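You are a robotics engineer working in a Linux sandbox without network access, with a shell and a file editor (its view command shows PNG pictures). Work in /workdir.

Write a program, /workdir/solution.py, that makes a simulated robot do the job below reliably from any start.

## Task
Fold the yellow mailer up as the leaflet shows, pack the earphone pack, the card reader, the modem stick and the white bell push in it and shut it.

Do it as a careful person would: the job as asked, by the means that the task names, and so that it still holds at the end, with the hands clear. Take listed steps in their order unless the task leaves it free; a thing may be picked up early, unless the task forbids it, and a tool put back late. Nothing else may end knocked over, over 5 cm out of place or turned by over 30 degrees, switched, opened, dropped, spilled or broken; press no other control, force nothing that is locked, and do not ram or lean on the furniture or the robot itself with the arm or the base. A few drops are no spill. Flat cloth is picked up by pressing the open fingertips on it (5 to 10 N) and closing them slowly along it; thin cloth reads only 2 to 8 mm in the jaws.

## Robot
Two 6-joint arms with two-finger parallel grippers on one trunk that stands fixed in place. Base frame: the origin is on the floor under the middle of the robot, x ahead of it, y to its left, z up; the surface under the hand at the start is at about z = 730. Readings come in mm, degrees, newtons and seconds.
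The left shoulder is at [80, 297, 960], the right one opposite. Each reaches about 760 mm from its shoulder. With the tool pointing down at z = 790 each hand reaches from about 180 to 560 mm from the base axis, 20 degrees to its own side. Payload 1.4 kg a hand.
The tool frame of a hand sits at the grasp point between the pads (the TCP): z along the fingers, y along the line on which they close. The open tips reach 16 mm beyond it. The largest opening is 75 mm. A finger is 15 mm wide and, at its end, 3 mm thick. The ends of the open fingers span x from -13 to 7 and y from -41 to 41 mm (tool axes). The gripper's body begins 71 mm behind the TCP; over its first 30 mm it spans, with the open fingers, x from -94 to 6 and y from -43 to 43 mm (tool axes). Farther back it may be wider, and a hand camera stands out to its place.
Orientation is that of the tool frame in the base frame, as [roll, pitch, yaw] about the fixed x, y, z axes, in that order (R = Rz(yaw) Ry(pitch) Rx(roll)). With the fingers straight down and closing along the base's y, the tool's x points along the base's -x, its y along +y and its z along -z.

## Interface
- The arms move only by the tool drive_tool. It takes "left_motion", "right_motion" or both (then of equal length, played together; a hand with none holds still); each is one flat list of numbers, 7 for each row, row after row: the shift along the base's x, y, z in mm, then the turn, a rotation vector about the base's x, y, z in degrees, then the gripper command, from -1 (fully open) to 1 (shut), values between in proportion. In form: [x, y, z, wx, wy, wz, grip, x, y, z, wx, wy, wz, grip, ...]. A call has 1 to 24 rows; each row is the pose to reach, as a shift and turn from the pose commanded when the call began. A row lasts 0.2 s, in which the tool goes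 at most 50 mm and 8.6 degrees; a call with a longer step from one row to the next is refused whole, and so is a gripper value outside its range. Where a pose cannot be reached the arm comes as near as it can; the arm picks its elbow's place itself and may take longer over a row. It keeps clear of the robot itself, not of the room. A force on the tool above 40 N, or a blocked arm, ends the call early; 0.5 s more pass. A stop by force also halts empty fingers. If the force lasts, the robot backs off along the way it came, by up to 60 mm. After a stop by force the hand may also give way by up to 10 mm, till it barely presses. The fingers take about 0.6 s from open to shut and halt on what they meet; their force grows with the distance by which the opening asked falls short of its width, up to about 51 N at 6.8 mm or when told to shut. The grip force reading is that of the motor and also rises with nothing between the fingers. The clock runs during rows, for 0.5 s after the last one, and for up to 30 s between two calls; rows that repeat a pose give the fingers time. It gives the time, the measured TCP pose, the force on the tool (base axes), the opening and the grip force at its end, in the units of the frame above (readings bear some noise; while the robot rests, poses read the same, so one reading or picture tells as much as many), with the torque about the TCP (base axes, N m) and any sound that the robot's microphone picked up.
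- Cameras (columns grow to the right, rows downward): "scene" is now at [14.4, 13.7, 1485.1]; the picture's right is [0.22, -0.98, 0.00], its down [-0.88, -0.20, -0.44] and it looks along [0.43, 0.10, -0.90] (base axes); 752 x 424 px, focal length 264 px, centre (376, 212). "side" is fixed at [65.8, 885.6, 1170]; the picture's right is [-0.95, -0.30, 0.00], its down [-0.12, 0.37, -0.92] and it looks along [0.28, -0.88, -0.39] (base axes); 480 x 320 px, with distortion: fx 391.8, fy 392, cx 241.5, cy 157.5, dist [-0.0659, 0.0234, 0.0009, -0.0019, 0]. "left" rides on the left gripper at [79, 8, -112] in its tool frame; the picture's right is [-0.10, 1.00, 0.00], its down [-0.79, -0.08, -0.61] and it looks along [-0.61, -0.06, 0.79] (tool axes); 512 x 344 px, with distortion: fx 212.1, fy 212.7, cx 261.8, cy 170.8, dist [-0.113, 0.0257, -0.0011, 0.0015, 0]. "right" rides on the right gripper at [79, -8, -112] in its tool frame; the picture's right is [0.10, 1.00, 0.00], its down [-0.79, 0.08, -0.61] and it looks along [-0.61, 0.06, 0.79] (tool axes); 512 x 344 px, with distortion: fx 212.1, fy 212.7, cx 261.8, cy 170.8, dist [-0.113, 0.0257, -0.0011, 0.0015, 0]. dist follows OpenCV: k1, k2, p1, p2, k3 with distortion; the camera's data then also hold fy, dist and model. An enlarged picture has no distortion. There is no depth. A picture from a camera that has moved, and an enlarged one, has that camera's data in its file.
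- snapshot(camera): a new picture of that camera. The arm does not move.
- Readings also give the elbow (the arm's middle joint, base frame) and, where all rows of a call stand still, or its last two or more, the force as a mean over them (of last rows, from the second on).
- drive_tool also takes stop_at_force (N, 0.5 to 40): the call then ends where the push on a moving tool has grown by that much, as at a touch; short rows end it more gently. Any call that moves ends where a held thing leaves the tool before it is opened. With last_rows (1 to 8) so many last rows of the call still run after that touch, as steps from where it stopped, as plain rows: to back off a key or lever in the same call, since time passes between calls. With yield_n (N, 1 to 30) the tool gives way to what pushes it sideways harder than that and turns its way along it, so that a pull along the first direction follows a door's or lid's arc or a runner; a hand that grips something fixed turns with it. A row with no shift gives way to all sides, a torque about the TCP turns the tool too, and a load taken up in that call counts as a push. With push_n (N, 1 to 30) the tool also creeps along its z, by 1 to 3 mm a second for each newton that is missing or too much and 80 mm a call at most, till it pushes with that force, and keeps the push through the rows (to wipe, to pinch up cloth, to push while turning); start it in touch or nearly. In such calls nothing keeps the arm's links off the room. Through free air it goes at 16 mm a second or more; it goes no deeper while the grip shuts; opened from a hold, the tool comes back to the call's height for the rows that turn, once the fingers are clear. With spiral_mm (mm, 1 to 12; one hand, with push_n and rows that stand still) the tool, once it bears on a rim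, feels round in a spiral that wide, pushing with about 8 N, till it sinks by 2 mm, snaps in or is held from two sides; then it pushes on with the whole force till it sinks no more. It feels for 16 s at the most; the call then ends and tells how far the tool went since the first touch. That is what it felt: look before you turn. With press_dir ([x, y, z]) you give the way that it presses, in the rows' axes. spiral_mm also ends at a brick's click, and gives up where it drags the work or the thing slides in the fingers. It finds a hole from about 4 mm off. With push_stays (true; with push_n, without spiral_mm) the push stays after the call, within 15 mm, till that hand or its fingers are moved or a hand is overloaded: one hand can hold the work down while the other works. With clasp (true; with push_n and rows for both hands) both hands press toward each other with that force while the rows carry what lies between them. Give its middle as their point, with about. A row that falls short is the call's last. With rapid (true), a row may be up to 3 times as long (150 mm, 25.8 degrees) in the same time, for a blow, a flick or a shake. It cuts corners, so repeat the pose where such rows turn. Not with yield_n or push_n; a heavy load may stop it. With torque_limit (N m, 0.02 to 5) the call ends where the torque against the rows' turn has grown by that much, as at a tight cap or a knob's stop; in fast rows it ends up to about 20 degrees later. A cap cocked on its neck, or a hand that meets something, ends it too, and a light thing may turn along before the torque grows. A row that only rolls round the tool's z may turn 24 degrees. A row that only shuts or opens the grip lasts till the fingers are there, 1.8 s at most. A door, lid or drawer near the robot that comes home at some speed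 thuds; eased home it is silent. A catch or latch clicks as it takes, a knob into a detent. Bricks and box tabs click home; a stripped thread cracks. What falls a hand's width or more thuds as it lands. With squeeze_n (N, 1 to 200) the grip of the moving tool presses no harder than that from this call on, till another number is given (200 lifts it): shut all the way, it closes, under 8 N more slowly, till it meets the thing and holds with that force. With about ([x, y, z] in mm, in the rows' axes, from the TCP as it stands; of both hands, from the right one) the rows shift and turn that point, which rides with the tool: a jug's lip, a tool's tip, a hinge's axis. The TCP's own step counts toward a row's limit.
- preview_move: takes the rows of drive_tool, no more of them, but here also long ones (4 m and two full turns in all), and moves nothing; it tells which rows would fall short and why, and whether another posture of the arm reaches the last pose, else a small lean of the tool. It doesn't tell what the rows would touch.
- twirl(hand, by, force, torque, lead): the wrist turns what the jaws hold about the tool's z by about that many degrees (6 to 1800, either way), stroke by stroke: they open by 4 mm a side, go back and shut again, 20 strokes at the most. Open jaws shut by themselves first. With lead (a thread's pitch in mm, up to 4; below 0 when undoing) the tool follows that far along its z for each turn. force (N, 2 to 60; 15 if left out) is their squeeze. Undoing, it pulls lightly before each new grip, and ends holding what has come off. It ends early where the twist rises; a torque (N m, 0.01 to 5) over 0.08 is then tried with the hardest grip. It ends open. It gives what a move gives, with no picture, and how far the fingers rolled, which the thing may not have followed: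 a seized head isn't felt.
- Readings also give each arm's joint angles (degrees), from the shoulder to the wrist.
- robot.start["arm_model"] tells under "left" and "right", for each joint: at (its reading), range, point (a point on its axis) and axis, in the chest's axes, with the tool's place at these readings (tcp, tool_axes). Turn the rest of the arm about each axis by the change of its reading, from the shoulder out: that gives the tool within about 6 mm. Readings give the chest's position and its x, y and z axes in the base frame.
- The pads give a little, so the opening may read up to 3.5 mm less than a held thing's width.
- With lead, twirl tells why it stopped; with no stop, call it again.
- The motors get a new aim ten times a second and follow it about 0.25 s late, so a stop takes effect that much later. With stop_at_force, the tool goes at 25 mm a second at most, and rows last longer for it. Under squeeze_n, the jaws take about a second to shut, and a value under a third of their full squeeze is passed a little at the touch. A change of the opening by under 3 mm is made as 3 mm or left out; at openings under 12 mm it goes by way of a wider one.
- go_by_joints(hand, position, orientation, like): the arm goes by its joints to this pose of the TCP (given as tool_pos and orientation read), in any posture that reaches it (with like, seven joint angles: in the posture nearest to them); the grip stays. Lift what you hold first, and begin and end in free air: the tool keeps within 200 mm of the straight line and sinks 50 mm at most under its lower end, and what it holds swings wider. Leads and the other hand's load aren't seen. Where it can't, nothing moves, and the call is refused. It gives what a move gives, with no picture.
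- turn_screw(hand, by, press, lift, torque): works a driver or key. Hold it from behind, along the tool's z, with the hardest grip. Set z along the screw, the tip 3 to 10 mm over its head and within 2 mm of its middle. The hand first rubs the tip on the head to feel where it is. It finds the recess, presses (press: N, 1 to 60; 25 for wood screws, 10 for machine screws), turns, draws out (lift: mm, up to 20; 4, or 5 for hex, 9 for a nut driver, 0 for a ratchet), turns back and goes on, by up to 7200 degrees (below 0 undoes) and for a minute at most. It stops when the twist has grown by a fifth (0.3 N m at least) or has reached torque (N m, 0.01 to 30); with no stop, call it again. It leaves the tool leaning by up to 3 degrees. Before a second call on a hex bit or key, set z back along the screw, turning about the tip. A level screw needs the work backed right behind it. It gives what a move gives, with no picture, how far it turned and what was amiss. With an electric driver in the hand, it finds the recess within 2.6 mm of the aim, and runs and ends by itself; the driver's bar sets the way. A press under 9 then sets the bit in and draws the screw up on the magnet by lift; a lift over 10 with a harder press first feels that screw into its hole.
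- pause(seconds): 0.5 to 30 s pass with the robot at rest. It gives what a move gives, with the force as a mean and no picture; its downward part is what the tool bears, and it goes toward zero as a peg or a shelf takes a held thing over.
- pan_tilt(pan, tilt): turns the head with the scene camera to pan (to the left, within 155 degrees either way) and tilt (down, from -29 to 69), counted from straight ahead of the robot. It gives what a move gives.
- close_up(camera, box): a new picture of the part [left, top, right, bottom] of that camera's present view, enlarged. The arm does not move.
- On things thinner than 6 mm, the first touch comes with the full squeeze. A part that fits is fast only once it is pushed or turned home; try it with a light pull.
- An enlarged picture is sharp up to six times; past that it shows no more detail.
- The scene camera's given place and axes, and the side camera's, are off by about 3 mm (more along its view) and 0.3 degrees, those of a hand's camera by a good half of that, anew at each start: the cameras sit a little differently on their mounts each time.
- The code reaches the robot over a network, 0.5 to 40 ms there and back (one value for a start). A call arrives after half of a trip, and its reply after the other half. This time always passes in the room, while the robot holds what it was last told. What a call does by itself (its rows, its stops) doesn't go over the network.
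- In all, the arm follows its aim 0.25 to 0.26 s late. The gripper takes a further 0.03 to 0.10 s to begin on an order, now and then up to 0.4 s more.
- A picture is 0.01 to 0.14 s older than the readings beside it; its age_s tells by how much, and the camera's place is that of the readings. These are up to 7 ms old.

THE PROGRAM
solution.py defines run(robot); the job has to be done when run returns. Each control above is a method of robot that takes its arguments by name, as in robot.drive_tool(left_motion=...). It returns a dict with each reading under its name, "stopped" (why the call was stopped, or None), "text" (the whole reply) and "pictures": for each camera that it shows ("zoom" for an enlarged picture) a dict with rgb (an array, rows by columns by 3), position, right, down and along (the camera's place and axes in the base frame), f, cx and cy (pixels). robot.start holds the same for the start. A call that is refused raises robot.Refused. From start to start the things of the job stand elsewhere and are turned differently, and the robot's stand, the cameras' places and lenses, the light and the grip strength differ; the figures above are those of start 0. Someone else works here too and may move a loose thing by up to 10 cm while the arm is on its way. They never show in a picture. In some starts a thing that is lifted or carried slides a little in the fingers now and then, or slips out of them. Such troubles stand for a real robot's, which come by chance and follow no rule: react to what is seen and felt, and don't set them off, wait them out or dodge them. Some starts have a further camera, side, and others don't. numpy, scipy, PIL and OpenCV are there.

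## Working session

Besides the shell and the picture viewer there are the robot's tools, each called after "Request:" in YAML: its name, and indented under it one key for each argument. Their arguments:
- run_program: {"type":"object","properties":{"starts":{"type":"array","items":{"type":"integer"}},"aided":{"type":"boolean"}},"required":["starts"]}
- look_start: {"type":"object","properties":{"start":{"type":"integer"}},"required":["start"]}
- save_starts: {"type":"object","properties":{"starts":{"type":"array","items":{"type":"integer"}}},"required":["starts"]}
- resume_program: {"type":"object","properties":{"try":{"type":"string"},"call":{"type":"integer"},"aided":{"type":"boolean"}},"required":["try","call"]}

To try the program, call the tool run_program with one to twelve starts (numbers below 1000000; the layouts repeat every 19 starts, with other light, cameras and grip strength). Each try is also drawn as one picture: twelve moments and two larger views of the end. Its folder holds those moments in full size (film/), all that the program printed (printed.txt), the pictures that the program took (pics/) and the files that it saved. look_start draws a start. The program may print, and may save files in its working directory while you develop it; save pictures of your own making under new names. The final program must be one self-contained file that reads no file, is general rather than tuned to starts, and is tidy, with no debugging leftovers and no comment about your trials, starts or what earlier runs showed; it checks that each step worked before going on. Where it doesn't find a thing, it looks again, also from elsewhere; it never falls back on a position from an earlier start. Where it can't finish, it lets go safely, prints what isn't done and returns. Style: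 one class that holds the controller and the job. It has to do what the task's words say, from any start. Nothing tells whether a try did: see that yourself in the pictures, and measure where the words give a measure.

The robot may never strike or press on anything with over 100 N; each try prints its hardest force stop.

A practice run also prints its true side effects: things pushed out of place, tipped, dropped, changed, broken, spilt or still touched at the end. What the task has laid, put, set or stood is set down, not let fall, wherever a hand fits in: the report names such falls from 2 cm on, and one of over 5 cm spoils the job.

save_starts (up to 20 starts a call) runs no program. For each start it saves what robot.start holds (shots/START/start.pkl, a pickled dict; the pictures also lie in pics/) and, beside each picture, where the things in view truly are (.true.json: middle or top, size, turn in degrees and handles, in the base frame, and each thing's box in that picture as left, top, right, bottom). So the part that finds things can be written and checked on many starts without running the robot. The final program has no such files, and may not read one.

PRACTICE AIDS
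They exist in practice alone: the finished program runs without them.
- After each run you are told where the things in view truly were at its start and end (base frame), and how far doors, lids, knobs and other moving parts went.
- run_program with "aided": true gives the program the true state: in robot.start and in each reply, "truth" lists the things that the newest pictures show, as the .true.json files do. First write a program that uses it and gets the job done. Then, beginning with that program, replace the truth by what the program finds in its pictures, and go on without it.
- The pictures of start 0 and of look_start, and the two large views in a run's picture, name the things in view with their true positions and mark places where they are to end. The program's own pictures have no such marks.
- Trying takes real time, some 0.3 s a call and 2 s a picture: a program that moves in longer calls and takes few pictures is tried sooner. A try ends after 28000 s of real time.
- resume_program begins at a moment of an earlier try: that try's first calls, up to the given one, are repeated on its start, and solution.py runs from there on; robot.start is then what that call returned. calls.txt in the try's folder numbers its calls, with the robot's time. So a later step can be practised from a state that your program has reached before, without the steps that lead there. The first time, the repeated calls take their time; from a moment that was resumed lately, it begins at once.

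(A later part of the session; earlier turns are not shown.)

```bash
cd /workdir && cat src/4_walls.py src/5_sides.py
```

```text
    # ------------------------------------------------------------------ the front and back walls and their ears

    def slide(self, pose):
        """Carry the flat blank over the table, with a fingertip in the notch at each side of its waist."""
        start = self.pose

        def spot(hand, part):
            x, y, yaw = start + part * (pose - start)
            return (rz(yaw) @ [132, 119 * SIDE[hand], 0] + [x, y, 1]) * [1, SIDE[hand], 1]

        def aim(hand, part, drag=0):
            way = unit(spot(hand, part + 0.1) - spot(hand, part))
            lean = 12 * unit(spot(hand, 1) - spot(hand, 0))[0]
            return self.aim(hand, spot(hand, part), (-90, lean, 5), force=drag * way - 4 * Z, pose=np.zeros(3))

        self.press({hand: aim(hand, 0) for hand in HANDS}, 4)
        self.st(LEFT, 'landed'); self.st(RIGHT, 'landed')
        self.adrift.update(HANDS)
        self.move({hand: [aim(hand, part, 5) for part in np.linspace(0, 1, 5)] for hand in HANDS}, speed=0.16, push_n=2)
        self.pose = pose
        self.st(LEFT, 'slid'); self.st(RIGHT, 'slid')
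        self.settle(*HANDS, within=5)
        self.st(LEFT, 'settled'); self.st(RIGHT, 'settled')
        self.let_go(*HANDS)

    def lay_out_pose(self):
        """The nearest pose in which a hand gets at the blank's front edge. Where the table is short, it lies aslant."""
        def nearest(yaw):
            return 232 + 134 * cos(yaw) - 7 * sin(abs(yaw))

        def depth(yaw):
            return 297 * cos(yaw) + 72 * sin(abs(yaw))

        x, y, yaw = self.pose
        self.room = max(self.room, x + depth(yaw))
        if nearest(yaw) - 10 < x < 420 and abs(y) < 85:
            return self.pose
        yaw = np.copysign(next((a for a in np.arange(abs(yaw), 50) if nearest(a) + depth(a) <= self.room), 50), yaw)
        return np.array([np.clip(x, nearest(yaw), 395), np.clip(y, -60, 60), yaw])

    def swing_pose(self):
        return np.clip(self.room - 290, 300, WORK_POSE[0]), 0, 0

    def lay_out(self):
        self.until(lambda: self.lay_out_pose() is self.pose, lambda: self.slide(self.lay_out_pose()), 'laying out the blank', 4)

    def pry_front(self, hand, push):
        """Lift the front edge by the grip of a pad on it, so far that the back crease keeps it off the table."""
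        def aim(angle, out=0, push=0, lift=0):
            point, along, inward = on_flap(base_fold(80), angle, 185.8 + out)
            return self.aim(hand, point, (-90, -4 - 0.7 * angle, 0), 65, -1, lift * inward - push * along)

        def caught():
            return np.linalg.norm(self.tip(hand, -1) - base_fold(80).point) > 170

        holding = self.aims[OTHER[hand]]
        self.move({hand: [self.raised(aim(0, -10), 100), self.raised(aim(0, 8), 12)]}, speed=2)
        self.move({hand: [aim(0, 8), aim(0, 8, 0, -3)]}, speed=0.3)
        self.st(hand, 'table', -1)
        self.move(self.braced(hand, [aim(0, 0, 6, -4)], holding), speed=0.3)
        for down in (8, 12, 16, 20):
            self.move(self.braced(hand, [aim(0, 0, 6, -down)], holding), speed=0.3)
            self.st(hand, 'down %d' % down, -1)
            if self.tip(hand, -1)[2] < 0.3:
                break
        self.move(self.braced(hand, [aim(0, 0, push, -down)], holding), speed=0.35, wait=1)
        self.st(hand, 'pushed %d' % push, -1)
        for path, speed in (([aim(0, 0, push, -2), aim(1, 0, push), aim(5, 0, push, 1), aim(12, 0, push, 1.5)], 0.17),
                            ([aim(angle, 0, push, 1.5) for angle in (20, 27, 34)], 0.2)):
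            self.move(self.braced(hand, path, holding), speed=speed)
            self.st(hand, 'lift', -1)
            if not caught():
                self.move(self.braced(hand, [self.raised(self.aims[hand], 30)], holding))
                raise Unfinished('the edge slipped off the finger')
        self.move(self.braced(hand, [aim(26, 0, 0.8 * push), aim(18, 0, 0.5 * push), aim(13, 0, 1), aim(11, 14)], holding),
                  speed=0.5)
        self.st(hand, 'off', -1)

    def on_front(self, hand, base, wall, push=0, y=45, pose=None):
        """A pinch on the front wall, with the base swung up about the back crease and the wall at this angle to the table."""
        hinge = on_flap(base_fold(y), base, 123, -CARD / 2)[0]
        point = on_flap(Fold(hinge, -X, Z), wall, 35, -CARD / 2)[0]
        return self.aim(hand, point, (-90, wall - 90, 20), force=-push * Z, pose=pose)

    def lift_front(self, hand, push):
        """Get a finger under the front edge, take the front wall by its faces and stand it up."""
        def hook(angle, tilt, depth, opening, push=0, out=0):
            point, along, inward = on_flap(base_fold(76), angle, 185.8 + out)
            aim = self.aim(hand, point, (-90, -tilt, 20), opening, -1, push * (cos(tilt) * X + sin(tilt) * Z))
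            return self.backed_off(aim, -depth)._replace(force=aim.force)

        self.hold(OTHER[hand], 108, 25, (-90, 12, 35))
        if self.angles['back'] < 7:
            self.pry_front(hand, push)
        else:
            self.move({hand: [self.raised(hook(12, 20, 16, 45), 90), self.raised(hook(12, 20, 16, 45, out=14), 40)]}, speed=2)
        self.move({hand: [hook(12, 20, 16, 45, out=14), hook(5.5, 20, 16, 45, out=14), hook(5.5, 20, 16, 45),
                          hook(6.5, 20, 16, 45, 2.5)]}, speed=0.6)
        self.st(hand, 'hook', -1)
        self.move({hand: [hook(13, 32, 20, 36, 3), hook(20, 44, 25, 28, 3), hook(27, 54, 29, 20, 2.5)]}, speed=0.6)
        self.st(hand, 'shelf', -1)
        self.shut_on_card(hand, self.on_front(hand, 26, 34, -2, 66))
        self.st(hand, 'pinched')
        self.angles.update(front=50, back=10)
        self.move({hand: [self.on_front(hand, base, wall, push, 66)
                          for base, wall, push in ((23, 52, 0), (16, 70, 2), (8, 84, 3), (0, 92, 4))]}, speed=0.7)
        self.st(hand, 'stood')
        self.let_go(OTHER[hand])
        self.park(OTHER[hand])

    def carry(self, hand, pose, y):
        """Take the mailer to another pose by the pinch on its front wall."""
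        start, self.pose = self.pose, np.array(pose, float)
        self.move({hand: [self.on_front(hand, 0, 90, 1, y, start + part * (self.pose - start))
                          for part in np.linspace(0, 1, 5)]}, speed=0.7)
        self.settle(hand)
        self.st(hand, 'carried')

    def start_walls(self, hand, push):
        """Break in the front crease, and the back crease by swinging the base up against the held back wall."""
        if self.angles['front'] < 35:
            self.lift_front(hand, push)
        else:
            self.pinch(hand, self.on_front(hand, 0, max(self.angles['front'], 62), 0, 66))
        self.carry(hand, self.swing_pose(), 66)
        self.hold(OTHER[hand], 108, 25, (-90, 12, 35))
        self.move({hand: [self.on_front(hand, base, 90, 0, 66) for base in (15, 30, 45, 60, 73, 85)]}, wait=8)
        self.st(hand, 'swung')
        self.angles.update(front=58, back=35)
        self.let_go(OTHER[hand])
        self.park(OTHER[hand])
        self.move({hand: [self.on_front(hand, base, 90, 2, 66) for base in (70, 55, 40, 25, 12, 0)]})
        self.carry(hand, WORK_POSE, 66)
        self.move({hand: [self.on_front(hand, 0, wall, 3, 66) for wall in (100, 110, 110, 110, 90, 62)]})
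        self.unpinch(hand)

    def crease_front(self):
        self.hold(RIGHT, 20, 60, (-90, 0, 35))
        first = min(self.angles['front'] - 25, 45)
        self.angles['front'] = 80
        self.crease(LEFT, wall_fold(-1, 50), [(first, 56, -90, -12, 20), (60, 50, -90, -12, 20), (142, 48, -90, -5, 20)], 5, 35, -1)
        self.let_go(RIGHT)

    def crease_back(self):
        """Push the back wall over by the root of a wing, where the finger is clear of the lid."""
        self.hold(RIGHT, 0, 195, (-90, 0, 35), FULL)
        first = min(self.angles['back'] - 11, 36)
        self.angles['back'] = 78
        self.crease(LEFT, wall_fold(1, 104),
                    [(first, 184, -90, 2, 45), (40, 160, -90, 4, 45), (90, 150, -90, 4, 40), (148, 150, -90, 5, 40)], 1.5, 40, 1)
        self.let_go(RIGHT)

    def fold_ears(self, hand):
        self.hold(OTHER[hand], 0, 195, (-90, 0, 35), FULL)
        for wall, end, height, keys in (
                ('front', -1, 27, [(-25, 48, -90, 0, 50), (20, 52, -90, 0, 50), (60, 52, -90, 0, 45),
                                   (100, 46, -90, 0, 30), (156, 42, -90, 5, 15)]),
                ('back', 1, 40, [(-25, 45, -90, -10, 60), (40, 45, -90, -15, 55), (158, 42, -90, -20, 10)])):
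            name = f'{hand} {wall} ear'
            if self.angles[name] < 80:
                self.angles[name] = 90
                self.crease(hand, ear_fold(end, self.angles[wall], height), keys, 1.5)
        self.let_go(OTHER[hand])

    def raise_walls(self):
        def start():
            if self.angles['front'] < 35:
                self.lay_out()
            self.mark('slid')
            self.start_walls(LEFT if self.pose[2] < 0 else RIGHT, next(pushes))

        pushes = itertools.cycle((12, 14, 11))
        self.until(lambda: self.angles['front'] > 35 and self.angles['back'] > 22, start, 'starting the walls', 7)
        self.mark('started')
        self.until(lambda: self.angles['front'] > 70, self.crease_front, 'creasing the front wall')
        self.until(lambda: self.angles['back'] > 65, self.crease_back, 'creasing the back wall')

    def turn_in_ears(self):
        for hand in HANDS:
            self.until(lambda: min(self.angles[f'{hand} {wall} ear'] for wall in ('front', 'back')) >= 80,
                       lambda: self.fold_ears(hand), f'folding the {hand} ears')

    # ------------------------------------------------------------------ the double side walls

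    def under_side(self, hand, angle, radius, opening=0, tilt=58):
        """The upper finger behind the whole side flap, which stands at this angle."""
        part = np.clip((angle - 20) / 60, 0, 1)
        point = on_flap(SIDE_FOLD, angle, radius, 3)[0] + (8 + 7 * part) * X
        return self.aim(hand, point, (0, tilt, 28 + 7 * part), opening, -1)

    def rolling(self, hand, turn, inward=0):
        """One finger on the outer wall and one on the inner wall, which is rolled over by this angle."""
        top = min(turn, 90)
        upper = on_flap(Fold(np.array([15, 98.2 - 6.8 * sin(top), 64.8 + 6.8 * cos(top)]), Z, -Y), turn,
                        np.interp(turn, [45, 180], [42, 52]))[0]
        _, out, up = np.array([15, 100, min(48, upper[2])]) - upper
        force = (0, -3.5 * max(cos(turn), 0) - inward, -3 * sin(turn) - 2 * (turn > 100))
        return self.aim(hand, upper, (0, np.degrees(np.arctan2(-up, out)), 35), np.hypot(out, up), -1, force)

    def on_side(self, hand, opening=0, push=0, height=20):
        """The jaws astride the double wall. At a height of 11 the palm bears on its top."""
        return self.aim(hand, (23, 95.5, height), (0, 0, 42), opening, force=-push * Z)

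    def check_clamp(self, hand):
        if not 6 < self.now[hand + '_opening'] < 14:
            raise Unfinished(f'the {hand} side wall is not between the jaws')

    def lift_side(self, hand, lifting):
        """While the other hand lifts the mailer, slip a finger under the side flap, and stand the flap up."""
        holder = OTHER[hand]
        self.move({holder: [lifting(0), lifting(0.5), lifting(1)]}, speed=0.6)
        self.st(holder, 'lifted')
        beside = self.under_side(hand, 8, 155)
        self.move({hand: [self.raised(beside, 100), beside]}, speed=1.5)
        self.move({hand: self.under_side(hand, 11, 117)})
        self.move({hand: [self.under_side(hand, 15, 116), self.under_side(hand, 20, 114)],
                   holder: [lifting(0.5), lifting(0.12)]}, speed=0.6)
        self.move({holder: [lifting(0), lifting(0)._replace(force=-10 * Z)]}, speed=0.2)
        self.st(holder, 'down')
        self.pose = self.pose - self.miss(holder) * [1, 1, 0]
        path = [self.under_side(hand, *key) for key in ((40, 112, 10), (60, 110, 35, 60), (80, 111, 60, 64), (92, 112, 70, 64))]
        return path + [self.rolling(hand, turn) for turn in (30, 42, 54)]

    def start_side(self, hand, lifting):
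        """Stand a side's outer wall up and begin to roll the rest over. Returns how far it is rolled."""
        outer, top, inner = (self.angles[f'{hand} {part}'] for part in ('outer', 'top', 'inner'))
        if outer < 30:
            turn, path = 54, self.lift_side(hand, lifting)
        else:
            turn = np.clip(top + inner + 15, 54, 125)
            behind = self.aim(hand, on_flap(SIDE_FOLD, outer - 12, 48)[0] + 15 * X, (0, 60, 35), 70, 1)
            self.move({hand: [self.raised(self.backed_off(behind, 70), 70), self.backed_off(behind, 60)]}, speed=2)
            path = [behind, self.rolling(hand, 45, 5), self.rolling(hand, turn - 15, 5), self.rolling(hand, turn, 1)]
        self.angles.update({f'{hand} outer': 51, f'{hand} top': 40, f'{hand} inner': 60})
        self.move(self.braced(hand, path, lifting(0)._replace(force=-12 * Z)), speed=0.65)
        self.st(hand, 'b%d' % turn, -1)
        return turn

    def first_side(self, hand):
        """Roll one side over its ears and keep it clamped, so that it holds the front and back walls upright."""
        helper = OTHER[hand]
        self.pinch(helper, self.on_front(helper, 0, self.angles['front']))
        turn = self.start_side(hand, lambda part: self.raised(self.on_front(helper, 20 * part, 89 + 10 * part), 10 * part))
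        self.unpinch(helper)
        behind, upright = (self.aim(helper, on_flap(wall_fold(1, 104), angle, 130)[0], (-90, 4, 40), 40, 1) for angle in (56, 97))
        over = behind._replace(point=self.aims[helper].point + [0, 110 * SIDE[helper], 90])
        self.move({helper: [over, self.backed_off(behind, 110)]}, speed=2)
        self.move({helper: [behind, self.raised(between(behind, upright, 0.5), 8), upright]}, speed=0.8)
        self.st(helper, 'back', 1)
        self.move({hand: [self.rolling(hand, turn) for turn in np.linspace(turn, 170, 10)]}, speed=0.4)
        self.st(hand, 'b170', 1)
        self.move({hand: self.on_side(hand, push=5)}, wait=6, squeeze_n=14)
        away = between(behind, upright, 0.6)
        self.move({helper: [away, self.backed_off(away, 110), over]}, speed=1.5)
        self.st(hand, 'clamped')
        self.check_clamp(hand)
        self.pinch(helper, self.on_front(helper, 0, 83, 0, 66))
        self.move({helper: self.on_front(helper, 0, 92, 8, 66)}, speed=0.4, wait=3)
        self.move({hand: self.on_side(hand)}, wait=6, squeeze_n=200)
        self.st(hand, 'squeezed')
        self.unpinch(helper)

    def second_side(self, hand):
        """Roll the other side over while the first one serves as the handle."""
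        holder = OTHER[hand]
        self.pose = self.pose - self.miss(holder) * [0.3, 1, 0]
        x, _, height = self.tip(holder)
        turn = self.start_side(hand, lambda part: self.aim(holder, (x, 95.5, height + 22 * part), (0, 4 * part, 42)))
        self.move(self.braced(hand, [self.rolling(hand, turn) for turn in np.linspace(turn, 180, 11)],
                              self.aims[holder]._replace(force=-12 * Z)), speed=0.5)
        self.st(hand, 'b180', -1)
        self.move({hand: self.aim(hand, (15, 95, 13), (0, 0, 35), force=-4 * Z)}, wait=5)
        self.st(hand, 'squeezed')
        self.check_clamp(hand)

    def seat(self, hand, clicks):
        """Press on the wall's top with the palm and ease the inner wall over the slots, until its tabs have clicked.

        Shut all the way, the jaws would take the tabs past the slots.
        """
        for opening, push in ((9.3, 12), (10.3, 14), (8.3, 16), (9.3, 18)):
            if self.clicks > clicks:
                break
            self.move({hand: [self.on_side(hand, 0, 0, 22), self.on_side(hand, 16.5, 0, 18)]}, wait=3)
            self.move({hand: self.on_side(hand, 16.5, push - 4, 11)}, speed=0.3, wait=1)
            for key in ((opening + 3.1, push - 4), (opening, push - 4), (opening, push), (opening - 3.1, push)):
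                self.move({hand: self.on_side(hand, *key, 11)}, wait=4)
            self.st(hand, 'seat %d' % push)
        self.move({hand: self.on_side(hand, 0, 6, 11)}, speed=0.4)
        self.move({hand: self.on_side(hand, 13, 11, 11)}, wait=5)
        self.move({hand: self.on_side(hand, 0, 6, 11)}, wait=4)
        self.st(hand, 'home')

    def side_stands(self, hand):
        return self.angles[f'{hand} outer'] > 80 and self.angles[f'{hand} top'] + self.angles[f'{hand} inner'] > 160

    def roll_sides(self):
        first = max(HANDS, key=lambda hand: (self.side_stands(hand), self.angles[f'{hand} outer'] < 30))
        clicks, latched = self.clicks, self.side_stands(first)
        if latched:
            self.pinch(first, self.on_side(first))
        else:
            self.first_side(first)
        clicks, latched = self.clicks, latched or self.clicks > clicks
        self.mark('first')
        self.second_side(OTHER[first])
        self.seat(OTHER[first], clicks)
        self.mark('second')
        self.seat(first, self.clicks - latched)
        self.angles.update({f'{hand} {part}': 90 for hand in HANDS for part in ('outer', 'top', 'inner')}, front=90, back=90)
        self.move({hand: self.on_side(hand, 0, 0, 15) for hand in HANDS}, speed=0.5)
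        self.move({hand: self.on_side(hand, 30, 0, 15) for hand in HANDS}, wait=3)
        self.move({hand: self.aim(hand, (0, 95, 110), (0, 0, 30), 30) for hand in HANDS})

    def place_box(self, pose):
        """Carry the box to a pose unless it stands near enough."""
        def move_box():
            hand = LEFT if self.pose[1] > 0 else RIGHT
            self.pinch(hand, self.on_front(hand, 0, self.angles['front'], 0, 22))
            self.carry(hand, pose, 22)
            self.unpinch(hand)

        self.until(lambda: np.all(np.abs(self.pose - pose) < (16, 30, 7)), move_box, 'placing the box')

    def raise_sides(self):
        def step():
            self.place_box(WORK_POSE)
            self.roll_sides()

        self.until(lambda: all(map(self.side_stands, HANDS)), step, 'rolling the side walls', 4)
```

```bash
cd /workdir && cat src/6_pack.py src/7_shut.py src/8_run.py dev/h.py dev/s1.py
```

```text
    # ------------------------------------------------------------------ finding the four things

    def plan_view(self, name):
        """A camera's view from above: which cells are hidden, and which show bare table, the mailer or a thing's colour."""
        picture = self.trued(name)
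        seen, camera = self.from_above(picture, 'smooth', *PLAN, PLAN_HEIGHT) + 4, picture['position']
        far = np.hypot(PLAN[0][:, None] - camera[0], PLAN[1] - camera[1]) > 200 + camera[2] - TABLE
        hidden = np.uint8(far | np.isnan(seen[..., 0]))
        if name == 'scene':
            cv2.fillConvexPoly(hidden, on_plan(camera, OWN_BODY), 1, shift=4)
            for hand in HANDS:
                at, turn, points, _ = chain(hand, self.read_joints(hand))
                parts = [np.vstack([end + LINK @ turn.T for end in points[i:i + 2]]) for i in (1, 2, 3)] + [at + GRIPPER @ turn.T]
                for part in parts:
                    cv2.fillConvexPoly(hidden, on_plan(camera, part), 1, shift=4)
        seen[hidden > 0] = np.nan
        red, green, blue = np.moveaxis(seen, 2, 0)
        red, green, blue = np.moveaxis(seen / np.median(seen[(blue > 1.08 * red) & (green > 60)], 0), 2, 0)
        mailer = (blue < 0.55 * green) & (red < 2.1 * green) & (green > 0.45)
        return {'camera': camera, 'hidden': cv2.dilate(hidden, np.ones((3, 3))) > 0, 'mailer': mailer,
                'bare': (green > 0.68) & (green < 1.3) & (red > 0.8 * blue) & (red < 1.25 * blue),
                'pale': np.nan_to_num(np.clip((red - 1) / 0.35, 0, 1)) * (blue > 0.7 * green),
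                'earphone pack': (red < 0.8 * green) & (blue > 0.7 * green) & (green > 0.25),
                'card reader': red > 2.1 * green,
                'modem stick': np.maximum(red, green) < 0.57,
                'white bell push': (green > 1.28) & (blue > 1.1)}

    @staticmethod
    def spot(plan, name):
        """The patch of a thing's colour that has its outline, lying flat or on its side; None if there is none."""
        size, half, found = THINGS[name].size, 32, []
        closed = cv2.morphologyEx(plan[name].astype(np.uint8), cv2.MORPH_CLOSE, np.ones((5, 5)))
        cv2.drawContours(closed, cv2.findContours(closed, cv2.RETR_EXTERNAL, cv2.CHAIN_APPROX_SIMPLE)[0], -1, 1, -1)
        for outline in cv2.findContours(cv2.morphologyEx(closed, cv2.MORPH_OPEN, np.ones((3, 3))), cv2.RETR_LIST, cv2.CHAIN_APPROX_NONE)[0]:
            hull = cv2.convexHull(outline)
            if not 0.35 < cv2.contourArea(hull) * CELL ** 2 / size[0] / size[1] < 2.2 or plan['hidden'][outline[..., 1], outline[..., 0]].any():
                continue
            middle = np.clip((hull.min(0) + hull.max(0))[0] // 2, half + 8, np.array(closed.shape[::-1]) - half - 9)
            window = tuple(slice(at - half - 8, at + half + 9) for at in middle[::-1])
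            patch = cv2.fillConvexPoly(np.zeros_like(closed), hull, 1)[window]
            around = cv2.dilate(patch, np.ones((27, 27))) > cv2.dilate(patch, np.ones((7, 7)))
            alone = np.mean((plan['bare'] | plan['mailer'])[window][around & ~plan['hidden'][window]])
            seen = np.where(patch, 1, 1.3 * plan['pale'][window] - 1).astype(np.float32)
            x, y = PLAN[0][middle[1]], PLAN[1][middle[0]]
            for yaw, (lying, odds) in itertools.product(range(0, 180, 3), ((size, 1), ((size[0], size[2], size[1]), 0.85))):
                corners = corners_of(Sighting(0, x, y, yaw, lying))
                lit = corners[1::2] if name == 'white bell push' else corners
                shape = np.zeros((2 * half + 1,) * 2, np.float32)
                cv2.fillConvexPoly(shape, on_plan(plan['camera'], lit) - np.int32(16 * (middle - half)), 1, shift=4)
                template = 2 * shape - cv2.dilate(shape, np.ones((9, 9)))
                _, match, _, (column, row) = cv2.minMaxLoc(cv2.matchTemplate(seen, template, cv2.TM_CCORR))
                score = odds * np.sqrt(alone) * match / np.abs(template).sum()
                found.append(Sighting(score, x + (row - 8) * CELL, y + (column - 8) * CELL, yaw, lying))
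        return max((thing for thing in found if thing.score > 0.4), default=None)

    def find(self, name):
        """Look for a thing from the head and the hands, if need be from one place after another."""
        for lookout in (None, ((300, 430, 150), (-90, 0, -20)), ((540, 400, 170), (-90, 0, -20)), ((310, 230, 170), (-60, 0, 0))):
            if lookout:
                self.move({hand: self.aim(hand, *lookout, FULL, pose=np.zeros(3)) for hand in HANDS}, speed=2, wait=1)
            for camera in ('scene', *HANDS):
                plan = self.plan_view(camera)
                seen = {other: thing for other in THINGS if (thing := self.spot(plan, other))}
                self.things.update(seen)
                if name in seen:
                    if lookout:
                        self.park(*HANDS)
                    return seen[name]
        self.park(*HANDS)
        raise Unfinished(f'the {name} was not found')

    # ------------------------------------------------------------------ moving and packing them

    def in_box(self, thing):
        """A thing's corners in the mailer's frame."""
        return (corners_of(thing) - [self.pose[0], self.pose[1], TABLE]) @ rz(self.pose[2])

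    def boxed(self, thing):
        return self.side_stands(LEFT) and np.all(np.abs(self.in_box(thing).mean(0)[:2]) < (60, 90))

    def obstacles(self, name):
        """Points on the mailer, on the other things, on the robot's front and where the leaflet may stand."""
        points = [corners_of(thing._replace(size=thing.size * np.array([part, 1, 1])))
                  for other, thing in self.things.items() if other != name for part in (1, 0.35)]
        for panel, (turn, shift) in panel_frames(self.pose, self.angles).items():
            edge = rim(PANELS[panel].outline, 12)[:, :2]
            points.append(np.vstack([edge, (edge + edge.mean(0)) / 2]) @ turn[:, :2].T + shift)
        for y in range(-440, 441, 20):
            points.append([(170, y, 800), (170, y, 840), (170, y, 880)]
                          + [(self.room + 25 + height / 5, y, TABLE + height) for height in range(10, 250, 30)])
        points = np.vstack(points)
        return points[points[:, 2] > TABLE + 2 * CARD]

    def grip_on(self, hand, thing, angles, opening):
        point = thing.x, thing.y * SIDE[hand], 3 + CARD * self.boxed(thing)
        return self.standing_on(self.aim(hand, point, angles, opening, pose=np.zeros(3)))

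    def reaches(self, hand, aim):
        tip = np.array([-1, aim.shift, 16])
        joints = inverse(hand, aim.point, aim.rotation, tip, JOINT_HOME)
        at, turn = chain(hand, joints)[:2]
        spare = np.minimum(joints - JOINT_LOW, JOINT_HIGH - joints).min()
        if np.linalg.norm(at + turn @ tip - aim.point) + np.linalg.norm(rotvec(turn @ aim.rotation.T)) > 1 or spare < 2:
            return False
        error, (place, rotation) = arm_errors(hand, joints) @ self.arm[hand], self.ordered[hand]
        row = [*(at - error[:3] - 4 * X - place), *rotvec(rot(-error[3:]) @ turn @ rotation.T), 1 - 2 * aim.opening / FULL]
        return 'fall short' not in self.call('preview_move', **{hand + '_motion': [float(value) for value in row]})['text']

    def best_grip(self, hand, name):
        """The hand's angles and opening for a grip across a thing that is in reach and clear of all else."""
        thing, points, grips = self.things[name], self.obstacles(name), []
        for turn, skew, tilt, lean, play in itertools.product((0, 180), (0, 20, -20), (0, 14, -14), (12, 0, 27, -12, -24, 42), (30, 12)):
            angles = (SIDE[hand] * thing.yaw + turn + skew + 175) % 360 - 175, tilt, lean
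            opening = min(THINGS[name].size[1] + play + 0.4 * abs(skew), FULL)
            cramped = max(0, 15 - clearance(self.grip_on(hand, thing, angles, opening), points))
            awkward = abs(angles[0] + 45) / 100 + abs(skew) / 9 + abs(tilt) / 4 + abs(lean - THINGS[name].lean) / 13
            grips.append((cramped + awkward - play / 8, angles, opening))
        for _, angles, opening in sorted(grips):
            aim = self.grip_on(hand, thing, angles, opening)
            if angles[0] < 125 and self.reaches(hand, aim) and self.reaches(hand, self.backed_off(aim, 70)):
                return angles, opening
        raise Unfinished(f'the {name} is out of reach')

    def beside_mailer(self, hand, yaw, opening):
        return self.aim(hand, (370, 330, 130), (yaw, 0, 10), opening, pose=np.zeros(3))

    def holds_thing(self, hand):
        return self.aims[hand].opening == 0 and self.now[hand + '_opening'] > 10

    def come_over(self, hand, name):
        """Come over a thing and see from there where it is now. Returns the hand's angles and opening for the grip."""
        yaw = 0
        for _ in range(4):
            planned, (angles, opening) = self.things[name], self.best_grip(hand, name)
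            over = self.backed_off(self.grip_on(hand, planned, angles, opening), 70)
            self.move({hand: [self.beside_mailer(hand, (yaw + angles[0]) / 2, opening), self.backed_off(over, 45)]}, speed=2)
            self.move({hand: over}, wait=1)
            thing = planned if self.boxed(planned) else self.spot(self.plan_view(hand), name)
            self.note('seen', name, planned, thing, angles, opening)
            if not thing:
                break
            self.things[name], turn = thing, (thing.yaw - planned.yaw + 90) % 180 - 90
            yaw = angles[0] + SIDE[hand] * turn
            if np.hypot(thing.x - planned.x, thing.y - planned.y) < 22 and abs(turn) < 20:
                return (yaw, *angles[1:]), opening
        raise Unfinished(f'the {name} is not under the hand')

    def take(self, hand, name):
        angles, opening = self.come_over(hand, name)
        thing = self.things[name]
        wide, shut = (self.grip_on(hand, thing, angles, width) for width in (opening, thing.size[1]))
        self.move({hand: self.backed_off(wide, thing.size[2] + 12)})
        self.settle(hand, within=2)
        force = self.aims[hand].force
        self.move({hand: wide._replace(force=force)}, speed=0.4)
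        self.move({hand: shut._replace(opening=0, force=force)}, wait=7, squeeze_n=12)
        self.st(hand, 'gripped')
        if not self.holds_thing(hand):
            raise Unfinished(f'the fingers closed beside the {name}')
        return angles

    def set_down(self, hand, way, over, down):
        """Lift the held thing, carry it over its place, lower it until it lies there and let go."""
        self.carrying = True
        self.move({hand: self.backed_off(self.aims[hand], max(100 - self.tip(hand)[2], 5))})
        self.move({hand: [way, over._replace(opening=0)]}, speed=1.5)
        self.move({hand: self.backed_off(down, 26)._replace(opening=0)}, speed=0.8)
        self.settle(hand, within=2)
        self.move({hand: down._replace(opening=0, force=self.aims[hand].force - Z)}, speed=0.3, wait=1)
        self.st(hand, 'put', -1)
        self.carrying = False
        width = self.now[hand + '_opening']
        free = self.aims[hand]._replace(opening=width + 10, shift=np.sign(down.shift) * (width / 2 + 3))
        self.move({hand: free}, wait=4)
        self.move({hand: [self.backed_off(free, 25)._replace(force=free.force), over._replace(opening=free.opening)]}, squeeze_n=200)
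        self.move({hand: way._replace(opening=FULL)}, speed=2)

    def transfer(self, name, pose, place, tilt):
        """Pick a thing up and set it down crosswise, with the foot of its near side at a place in the frame of a pose."""
        hand = LEFT if self.things[name].y > 0 else RIGHT
        yaw, _, lean = self.take(hand, name)
        taken, way = self.aims[hand], self.beside_mailer(hand, (yaw - 90) / 2, 0)
        point = np.multiply(place, [1, SIDE[hand], 1]) + np.clip(self.tip(hand)[2], 3, 9) * Z
        lean = np.clip(lean, THINGS[name].lean - 3, THINGS[name].lean + 6) if point[1] > -40 else 26
        down = self.aim(hand, point, (-90, tilt, lean), self.now[hand + '_opening'], -1, pose=pose)
        try:
            self.set_down(hand, way, self.backed_off(down, 108), down)
        except Unfinished:
            if self.holds_thing(hand):
                self.set_down(hand, way, self.backed_off(taken, 100), taken)
            raise

    def clear_table(self):
        """Set aside the things that lie where the blank or the hands will have to go."""
        def off_zone(x, y):
            return -cv2.pointPolygonTest(zone, (float(x), float(y)), True)

        def set_aside():
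            thing, bare = self.things[name], cv2.blur(np.float32(self.plan_view('scene')['bare']), (50, 40))
            spots = [(np.hypot(x - thing.x, y - thing.y) + 1500 * (1 - bare[np.searchsorted(PLAN[0], x), np.searchsorted(PLAN[1], y)])
                      + sum(10 * max(0, 125 - np.hypot(x - other.x, y - other.y)) for other in self.things.values() if other != thing), x, y)
                     for x in range(300, 561, 20) for y in np.sign(thing.y) * np.arange(240, 461, 20) if off_zone(x, y) > 68]
            if not spots:
                raise Unfinished('there is no free place on the table')
            self.transfer(name, (*min(spots)[1:], 0), (-thing.size[1] / 2, 0, 0), 0)

        edge = blank_rim(20)[:, :2]
        swept = [edge @ rz(yaw)[:2, :2].T + (x, y) for x, y, yaw in (self.pose, self.lay_out_pose(), self.swing_pose())]
        zone = cv2.convexHull(np.float32(np.vstack(swept + [WORK_POSE[:2] + [(x, y) for x in (-50, 100) for y in (-280, 280)]])))
        for name in THINGS:
            self.find(name)
        for name in sorted(THINGS, key=lambda name: -abs(self.things[name].y)):
            self.until(lambda: off_zone(*self.find(name)[1:3]) > 45, set_aside, f'setting the {name} aside', 4)

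    def packed(self, name):
        """Whether a thing lies in the box, clear of where the lid's wings and its tuck flap will go."""
        x, y, _ = self.in_box(self.find(name)).T
        self.note('packed', name, self.things[name], x.min(), x.max(), y.min(), y.max())
        return np.all((x > -45) & (x < 72) & (np.abs(y) < np.where(x < 12, 84, 97)))

    def pack(self):
        for name, thing in THINGS.items():
            def step():
                self.place_box(SHUTTING_POSE)
                self.transfer(name, self.pose, (*thing.place, CARD), thing.tilt - max(self.angles['lid'], 6))

            self.until(lambda: self.packed(name), step, f'packing the {name}', 5)
    # ------------------------------------------------------------------ the lid

    def hold_box(self, hand):
        holding = self.aim(hand, (-61.5, 45, 39), (-90, 0, 42))
        self.pinch(hand, holding)
        self.move({hand: holding._replace(force=-12 * Z)}, speed=0.5)

    def fold_wing(self, hand):
        self.hold_box(OTHER[hand])
        self.angles[f'{hand} wing'] = 96
        self.crease(hand, wing_fold(self.angles['lid'], 55),
                    [(-25, 42, -90, 0, 60), (60, 42, -90, 0, 60), (120, 42, -60, 0, 60), (170, 42, -35, 0, 65)], 4)
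        self.unpinch(OTHER[hand])

    def fold_flap(self):
        """Bend the tuck flap over in a pinch as far as the wrist goes, and on from there with the upper finger."""
        def pinched(angle, push):
            return self.aim(LEFT, on_flap(fold, angle, 35, -CARD / 2)[0], (-90, -lid - angle, 35), force=(push / 6, 0, -push))

        def pushed(angle, opening, push):
            return self.aim(LEFT, on_flap(fold, angle, 36)[0], (-90, np.interp(angle, [100, 130], [-82, -65]), 35), opening, 1, -push * Z)

        lid, flap = self.angles['lid'], self.angles['flap']
        fold = flap_fold(lid, 22)
        self.hold_box(RIGHT)
        self.pinch(LEFT, pinched(flap, 0))
        self.angles['flap'] = 68
        self.move({LEFT: [pinched(angle, 4 + angle / 20) for angle in np.linspace(flap, 82 - lid, 4)]}, speed=0.6)
        self.st(LEFT, 'bent')
        for key in ((90, 0, 9), (100, 13, 9), (112, 20, 9), (124, 28, 9.5), (128, 28, 11)):
            self.move({LEFT: pushed(*key)}, speed=0.5, wait=2)
        self.st(LEFT, 'over', 1)
        self.call('pause', seconds=4)
        self.move({LEFT: [pushed(angle, 34, push) for angle, push in ((115, 6), (95, 3), (75, 0), (55, 0))]}, speed=0.6)
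        self.move({LEFT: [self.backed_off(self.aims[LEFT], 45), self.aim(LEFT, (-20, 120, 240), (-90, 0, 40), FULL)]})
        self.unpinch(RIGHT)

    def astride(self, lid, flap, down, force=(0, 0, 0), play=0):
        """The jaws over the flap's crease: one fingertip on the flap, the other this far down the lid."""
        far, near = on_flap(lid_fold(45), lid, 119 - down)[0], on_flap(flap_fold(lid, 45), flap, 42)[0]
        ahead, _, up = far - near
        middle = (near + far) / 2 + 5.6 * np.cross(unit(far - near), Y)
        return self.aim(LEFT, middle, (-90, np.degrees(np.arctan2(-up, ahead)), 60), np.hypot(ahead, up) + play, force=force)

    def on_lid(self, lid, tilt, lean, opening, push):
        aim = self.standing_on(self.aim(LEFT, on_flap(lid_fold(45), lid, 87)[0], (-90, tilt, lean)))
        return aim._replace(opening=opening, shift=opening / 2, force=-push * Z)

    def tuck(self):
        """Squeeze the flap under, bring the lid down until the flap is behind the front wall, and press the lid home."""
        lid, flap = self.angles['lid'], self.angles['flap']
        aim = self.astride(lid, flap, 25, play=20)
        self.move({LEFT: self.raised(self.backed_off(aim, 70), 40)}, speed=2)
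        self.move({LEFT: [self.backed_off(aim, 30), aim]})
        self.angles.update(lid=90, flap=90)
        for key in ((lid, flap + 5, 25, (0, 0, -3)), (lid + 3, 95, 28, (-0.5, 0, -5)), (lid + 6, 115, 32, (-1.4, 0, -5)),
                    (25, 115, 32, (0, 0, -5)), (42, 115, 32, (1, 0, -4.5)), (56, 116, 32, (1, 0, -4)), (67, 116, 32, (1, 0, -4))):
            if key[0] >= lid:
                self.move({LEFT: self.astride(*key)}, speed=0.5, wait=2)
                self.st(LEFT, 'roll%d' % key[0])
        self.st(LEFT, 'tucked')
        for key in ((74, -18, 52, 54, 3.5), (82, 0, 45, 58, 5), (90, 10, 40, 58, 8), (90, 10, 40, 58, 14)):
            self.move({LEFT: self.on_lid(*key)}, speed=0.4, wait=2)
        self.st(LEFT, 'shut', 1)
        self.let_go(LEFT)

    def shut(self):
        self.place_box(SHUTTING_POSE)
        for hand in HANDS:
            self.until(lambda: self.angles[f'{hand} wing'] > 87, lambda: self.fold_wing(hand), f'folding the {hand} wing')
        self.mark('wings')
        self.until(lambda: self.angles['flap'] > 58, self.fold_flap, 'folding the tuck flap')
        self.mark('flap')
        self.until(lambda: self.angles['lid'] > 87, self.tuck, 'tucking in the lid')

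    # ------------------------------------------------------------------ the job

    def prepare(self):
        self.adrift.update(HANDS)
        self.park(*HANDS)
        self.survey()
        self.calibrate()
        self.park(*HANDS)

    def steps(self):
        return [('finding the mailer', self.prepare), ('making room', self.clear_table),
                ('the front and back walls', self.raise_walls),
                ('the ears', self.turn_in_ears), ('the side walls', self.raise_sides), ('packing', self.pack), ('shutting the lid', self.shut)]


# ======================= dev harness =======================
ab=lambda k:''.join(w[0] for w in k.split()[:-1])+k.split()[-1][:2]
import os,pickle,builtins,time,traceback,base64
np.set_printoptions(precision=1,suppress=True,linewidth=200)
RESUME=None
class Dev(MailerJob):
    KEEP=('pose','angles','scene_error','arm','aims','ordered','joints','slack')
    MORE=('off','A','adrift','clicks','room','latched','TT')
    def __init__(s,robot):
        s.out=open('out.txt','w');s.pics={};s.TT={};s.n=0;s.log=[];s.marks={};s.T=robot.start.get('truth');s.t0=time.time()
        super().__init__(robot)
        if RESUME:
            d=pickle.loads(base64.b64decode(RESUME));s.n=d.pop('n');d['aims']={h:Aim(*a) for h,a in d['aims'].items()};d['things']={h:Sighting(*a) for h,a in d.get('things',{}).items()};s.__dict__.update(d)
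            s.scene=s.with_colours({**d['scene'],'rgb':np.zeros((424,752,3),np.uint8)})
    def p(s,*a): builtins.print(s.n,*a,file=s.out,flush=True)
    def keep(s,pic,tag):
        f='p%03d%s'%(s.n,tag);cv2.imwrite(f+'.jpg',pic['rgb'][:,:,::-1],[cv2.IMWRITE_JPEG_QUALITY,98,cv2.IMWRITE_JPEG_SAMPLING_FACTOR,cv2.IMWRITE_JPEG_SAMPLING_FACTOR_444])
        s.pics[f]={k:v for k,v in pic.items() if np.ndim(v)<2}|{'jpg':open(f+'.jpg','rb').read()};os.remove(f+'.jpg');return f
    def sg(s,n,g):
        if not g:return 'None'
        t=s.TT.get(n);return '%.2f(%d,%d,%d)%s'%(g.score,g.x,g.y,g.yaw,'S'*(g.size!=THINGS[n].size))+('e(%d,%d,%d)'%(g.x-t['centre'][0],g.y-t['centre'][1],(g.yaw-t['yaw']+90)%180-90) if t else '')
    def note(s,*a):
        if a[0]=='look':
            s.log[-1]['pic']=s.keep(a[1],'look');M,A=s.truth()
            e=' '.join('%s=%.0f/%.0f'%(ab(k),s.angles[k],A[k]) for k in sorted(s.fresh) if abs(s.angles[k]-A[k])>5 and not(k[-3:]in('top','ner') and A[k]>78))
            d=s.pose-[*M['centre'][:2],M['yaw']+90] if M else 0
            s.p('look',np.round(d).astype(int),'d%.2f'%a[2] if a[2]>.18 else '',s.tru(),'!!'+e if e else '')
        elif a[0]=='seen':s.p('seen',a[1][0],s.sg(a[1],a[2]),s.sg(a[1],a[3]),np.round(a[4]),a[5])
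        elif a[0]=='packed':
            if abs(a[3])<80 and abs(a[5])<120:s.p('packed',a[1][0],s.sg(a[1],a[2]),np.round(a[3:]))
        else:s.log.append(dict(n=s.n,kind='note',a=a))
    def trued(s,c):
        p=super().trued(c);s.log[-1]['pic']=s.keep(p,c);return p
    def state(s):
        d={k:pickle.loads(pickle.dumps(getattr(s,k))) for k in s.KEEP+getattr(s,'MORE',()) if k!='aims' and hasattr(s,k)}
        d['aims']={h:tuple(a) for h,a in s.aims.items()};d['things']={h:tuple(a) for h,a in s.things.items()};d['n']=s.n
        d['scene']=s.scene and {k:v for k,v in s.scene.items() if np.ndim(v)<2};return d
    def mark(s,name): s.marks[name]=s.state();s.p('==',name,'t=%.0f'%s.now['clock'],s.tru())
    def call(s,control,**a):
        r=super().call(control,**a);s.n+=1
        if r.get('truth'):s.T=r['truth'];s.truth()
        s.log.append(dict(n=s.n,kind=control,camera=a.get('camera'),now={k:v for k,v in s.now.items() if k not in('pictures','text','truth','arm_model')},truth=r.get('truth'),pose=s.pose.copy(),angles=dict(s.angles),scene_error=s.scene_error.copy(),arm=dict(s.arm)))
        bad=[r[k] for k in r if 'out of reach' in k]
        if r.get('stopped') or bad:
            s.p('STOP',str(r['stopped'])[:85],str(bad)[:130])
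        if r.get('heard'):s.p('HEARD',r['heard'])
        return r
    def truth(s):
        A=s.__dict__.setdefault('A',{});M=None;s.fresh=set()
        for t in s.T or []:
            if t['name']=='yellow mailer':M=t
            elif t['name'] in THINGS:s.TT[t['name']]=t
            elif 'now' in t:k=t['name'][14:].replace('wall top','top').replace(' wall','').replace('lid wing','wing').replace('tuck ','');A[k]=t['now'];s.fresh.add(k)
        return M,A
    def tru(s):
        M,A=s.truth()
        o=f"M{[int(c) for c in M['centre']]},{M['yaw']+90:.0f},t{M.get('tilt',0):.0f} " if M else ''
        return o+' '.join(''.join(w[0] for w in k.split()[:-1])+k.split()[-1][:2]+'=%.0f'%v for k,v in sorted(A.items()) if abs(v)>.7 and k in s.fresh and not any(w in k for w in getattr(s,'mute',())))
    def st(s,h,tag='',f=0):
        if getattr(s,'peek',0):s.snapshot(h)
        s.p(tag,h[0],s.tip(h,f),'F',(rz(-s.pose[2])@s.now[h+'_contact_force']*[1,SIDE[h],1]).round().astype(int),'o%.0f'%s.now[h+'_opening'],s.tru())
    def cheat(s):
        s.over((60,0,50),330);M,A=s.truth()
        if not hasattr(s,'off'):s.off=s.pose-[*M['centre'][:2],M['yaw']+90]
        if M:s.pose=np.array([*M['centre'][:2],M['yaw']+90])+s.off
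        s.angles.update(A);s.fresh=set(A);s.p('look',s.pose,s.tru())
    def W(s,pt): return rz(s.pose[2])@np.array(pt,float)+[*s.pose[:2],TABLE]
    def over(s,pt=(30,0,50),w=260): return s.enlarged(s.W(pt)+np.array([[0,w,0],[0,-w,0]]))
    def sidecam(s,pt=(0,0,60),w=200):
        if not hasattr(s,'sc'):s.sc=s.snapshot('side')
        c=project(s.sc,s.W(pt));a=w*s.sc['f']/((s.W(pt)-s.sc['position'])@s.sc['along']);h=np.array([a,a*2/3]);c=np.clip(c,h,[480,320]-h)
        s.call('close_up',camera='side',box=np.r_[c-h,c+h].round().astype(int).tolist())
    def save(s): pickle.dump(dict(log=s.log,marks=s.marks,pics=s.pics),open('log.pkl','wb'))
def run(robot):
    s=Dev(robot);globals()['print']=s.p
    try:
        if getattr(s,'loose',0):
            for h in HANDS:s.take_reading(h);s.rest_exactly(h)
        experiment(s)
    except Unfinished as e: s.p('UNFINISHED',e)
    except Exception: s.p(traceback.format_exc()[-900:])
    s.p('end t=%.0f real=%.0f'%(s.now['clock'],time.time()-s.t0));s.save()
def tipcam(s,h,f,w=22):
    if not hasattr(s,'hc'):s.hc={}
    if h not in s.hc:s.hc[h]=(s.snapshot(h),s.read_tool(h))
    pic,(p,R)=s.hc[h];c=project(pic,p+R@[0,SIDE[h]*f*s.now[h+'_opening']/2,14])
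    s.call('close_up',camera=h,box=np.r_[c-[w*1.5,w],c+[w*1.5,w]].round().astype(int).tolist())

def job(s,first=0,last=9):
    for i,(name,step) in list(enumerate(s.steps()))[first:last+1]:
        step();s.mark('s%d'%i)
def preview(s,h,aims):
    keep=(s.joints[h].copy(),s.slack[h].copy());p,R=s.ordered[h];rows=[]
    for a in aims:
        at,to=s.order(h,a);rows+=[float(v) for v in(*(at-p),*rotvec(to@R.T),1-2*a.opening/FULL)]
    s.joints[h],s.slack[h]=keep
    return s.robot.preview_move(**{h+'_motion':rows})['text']
def experiment(s):
    job(s)
```

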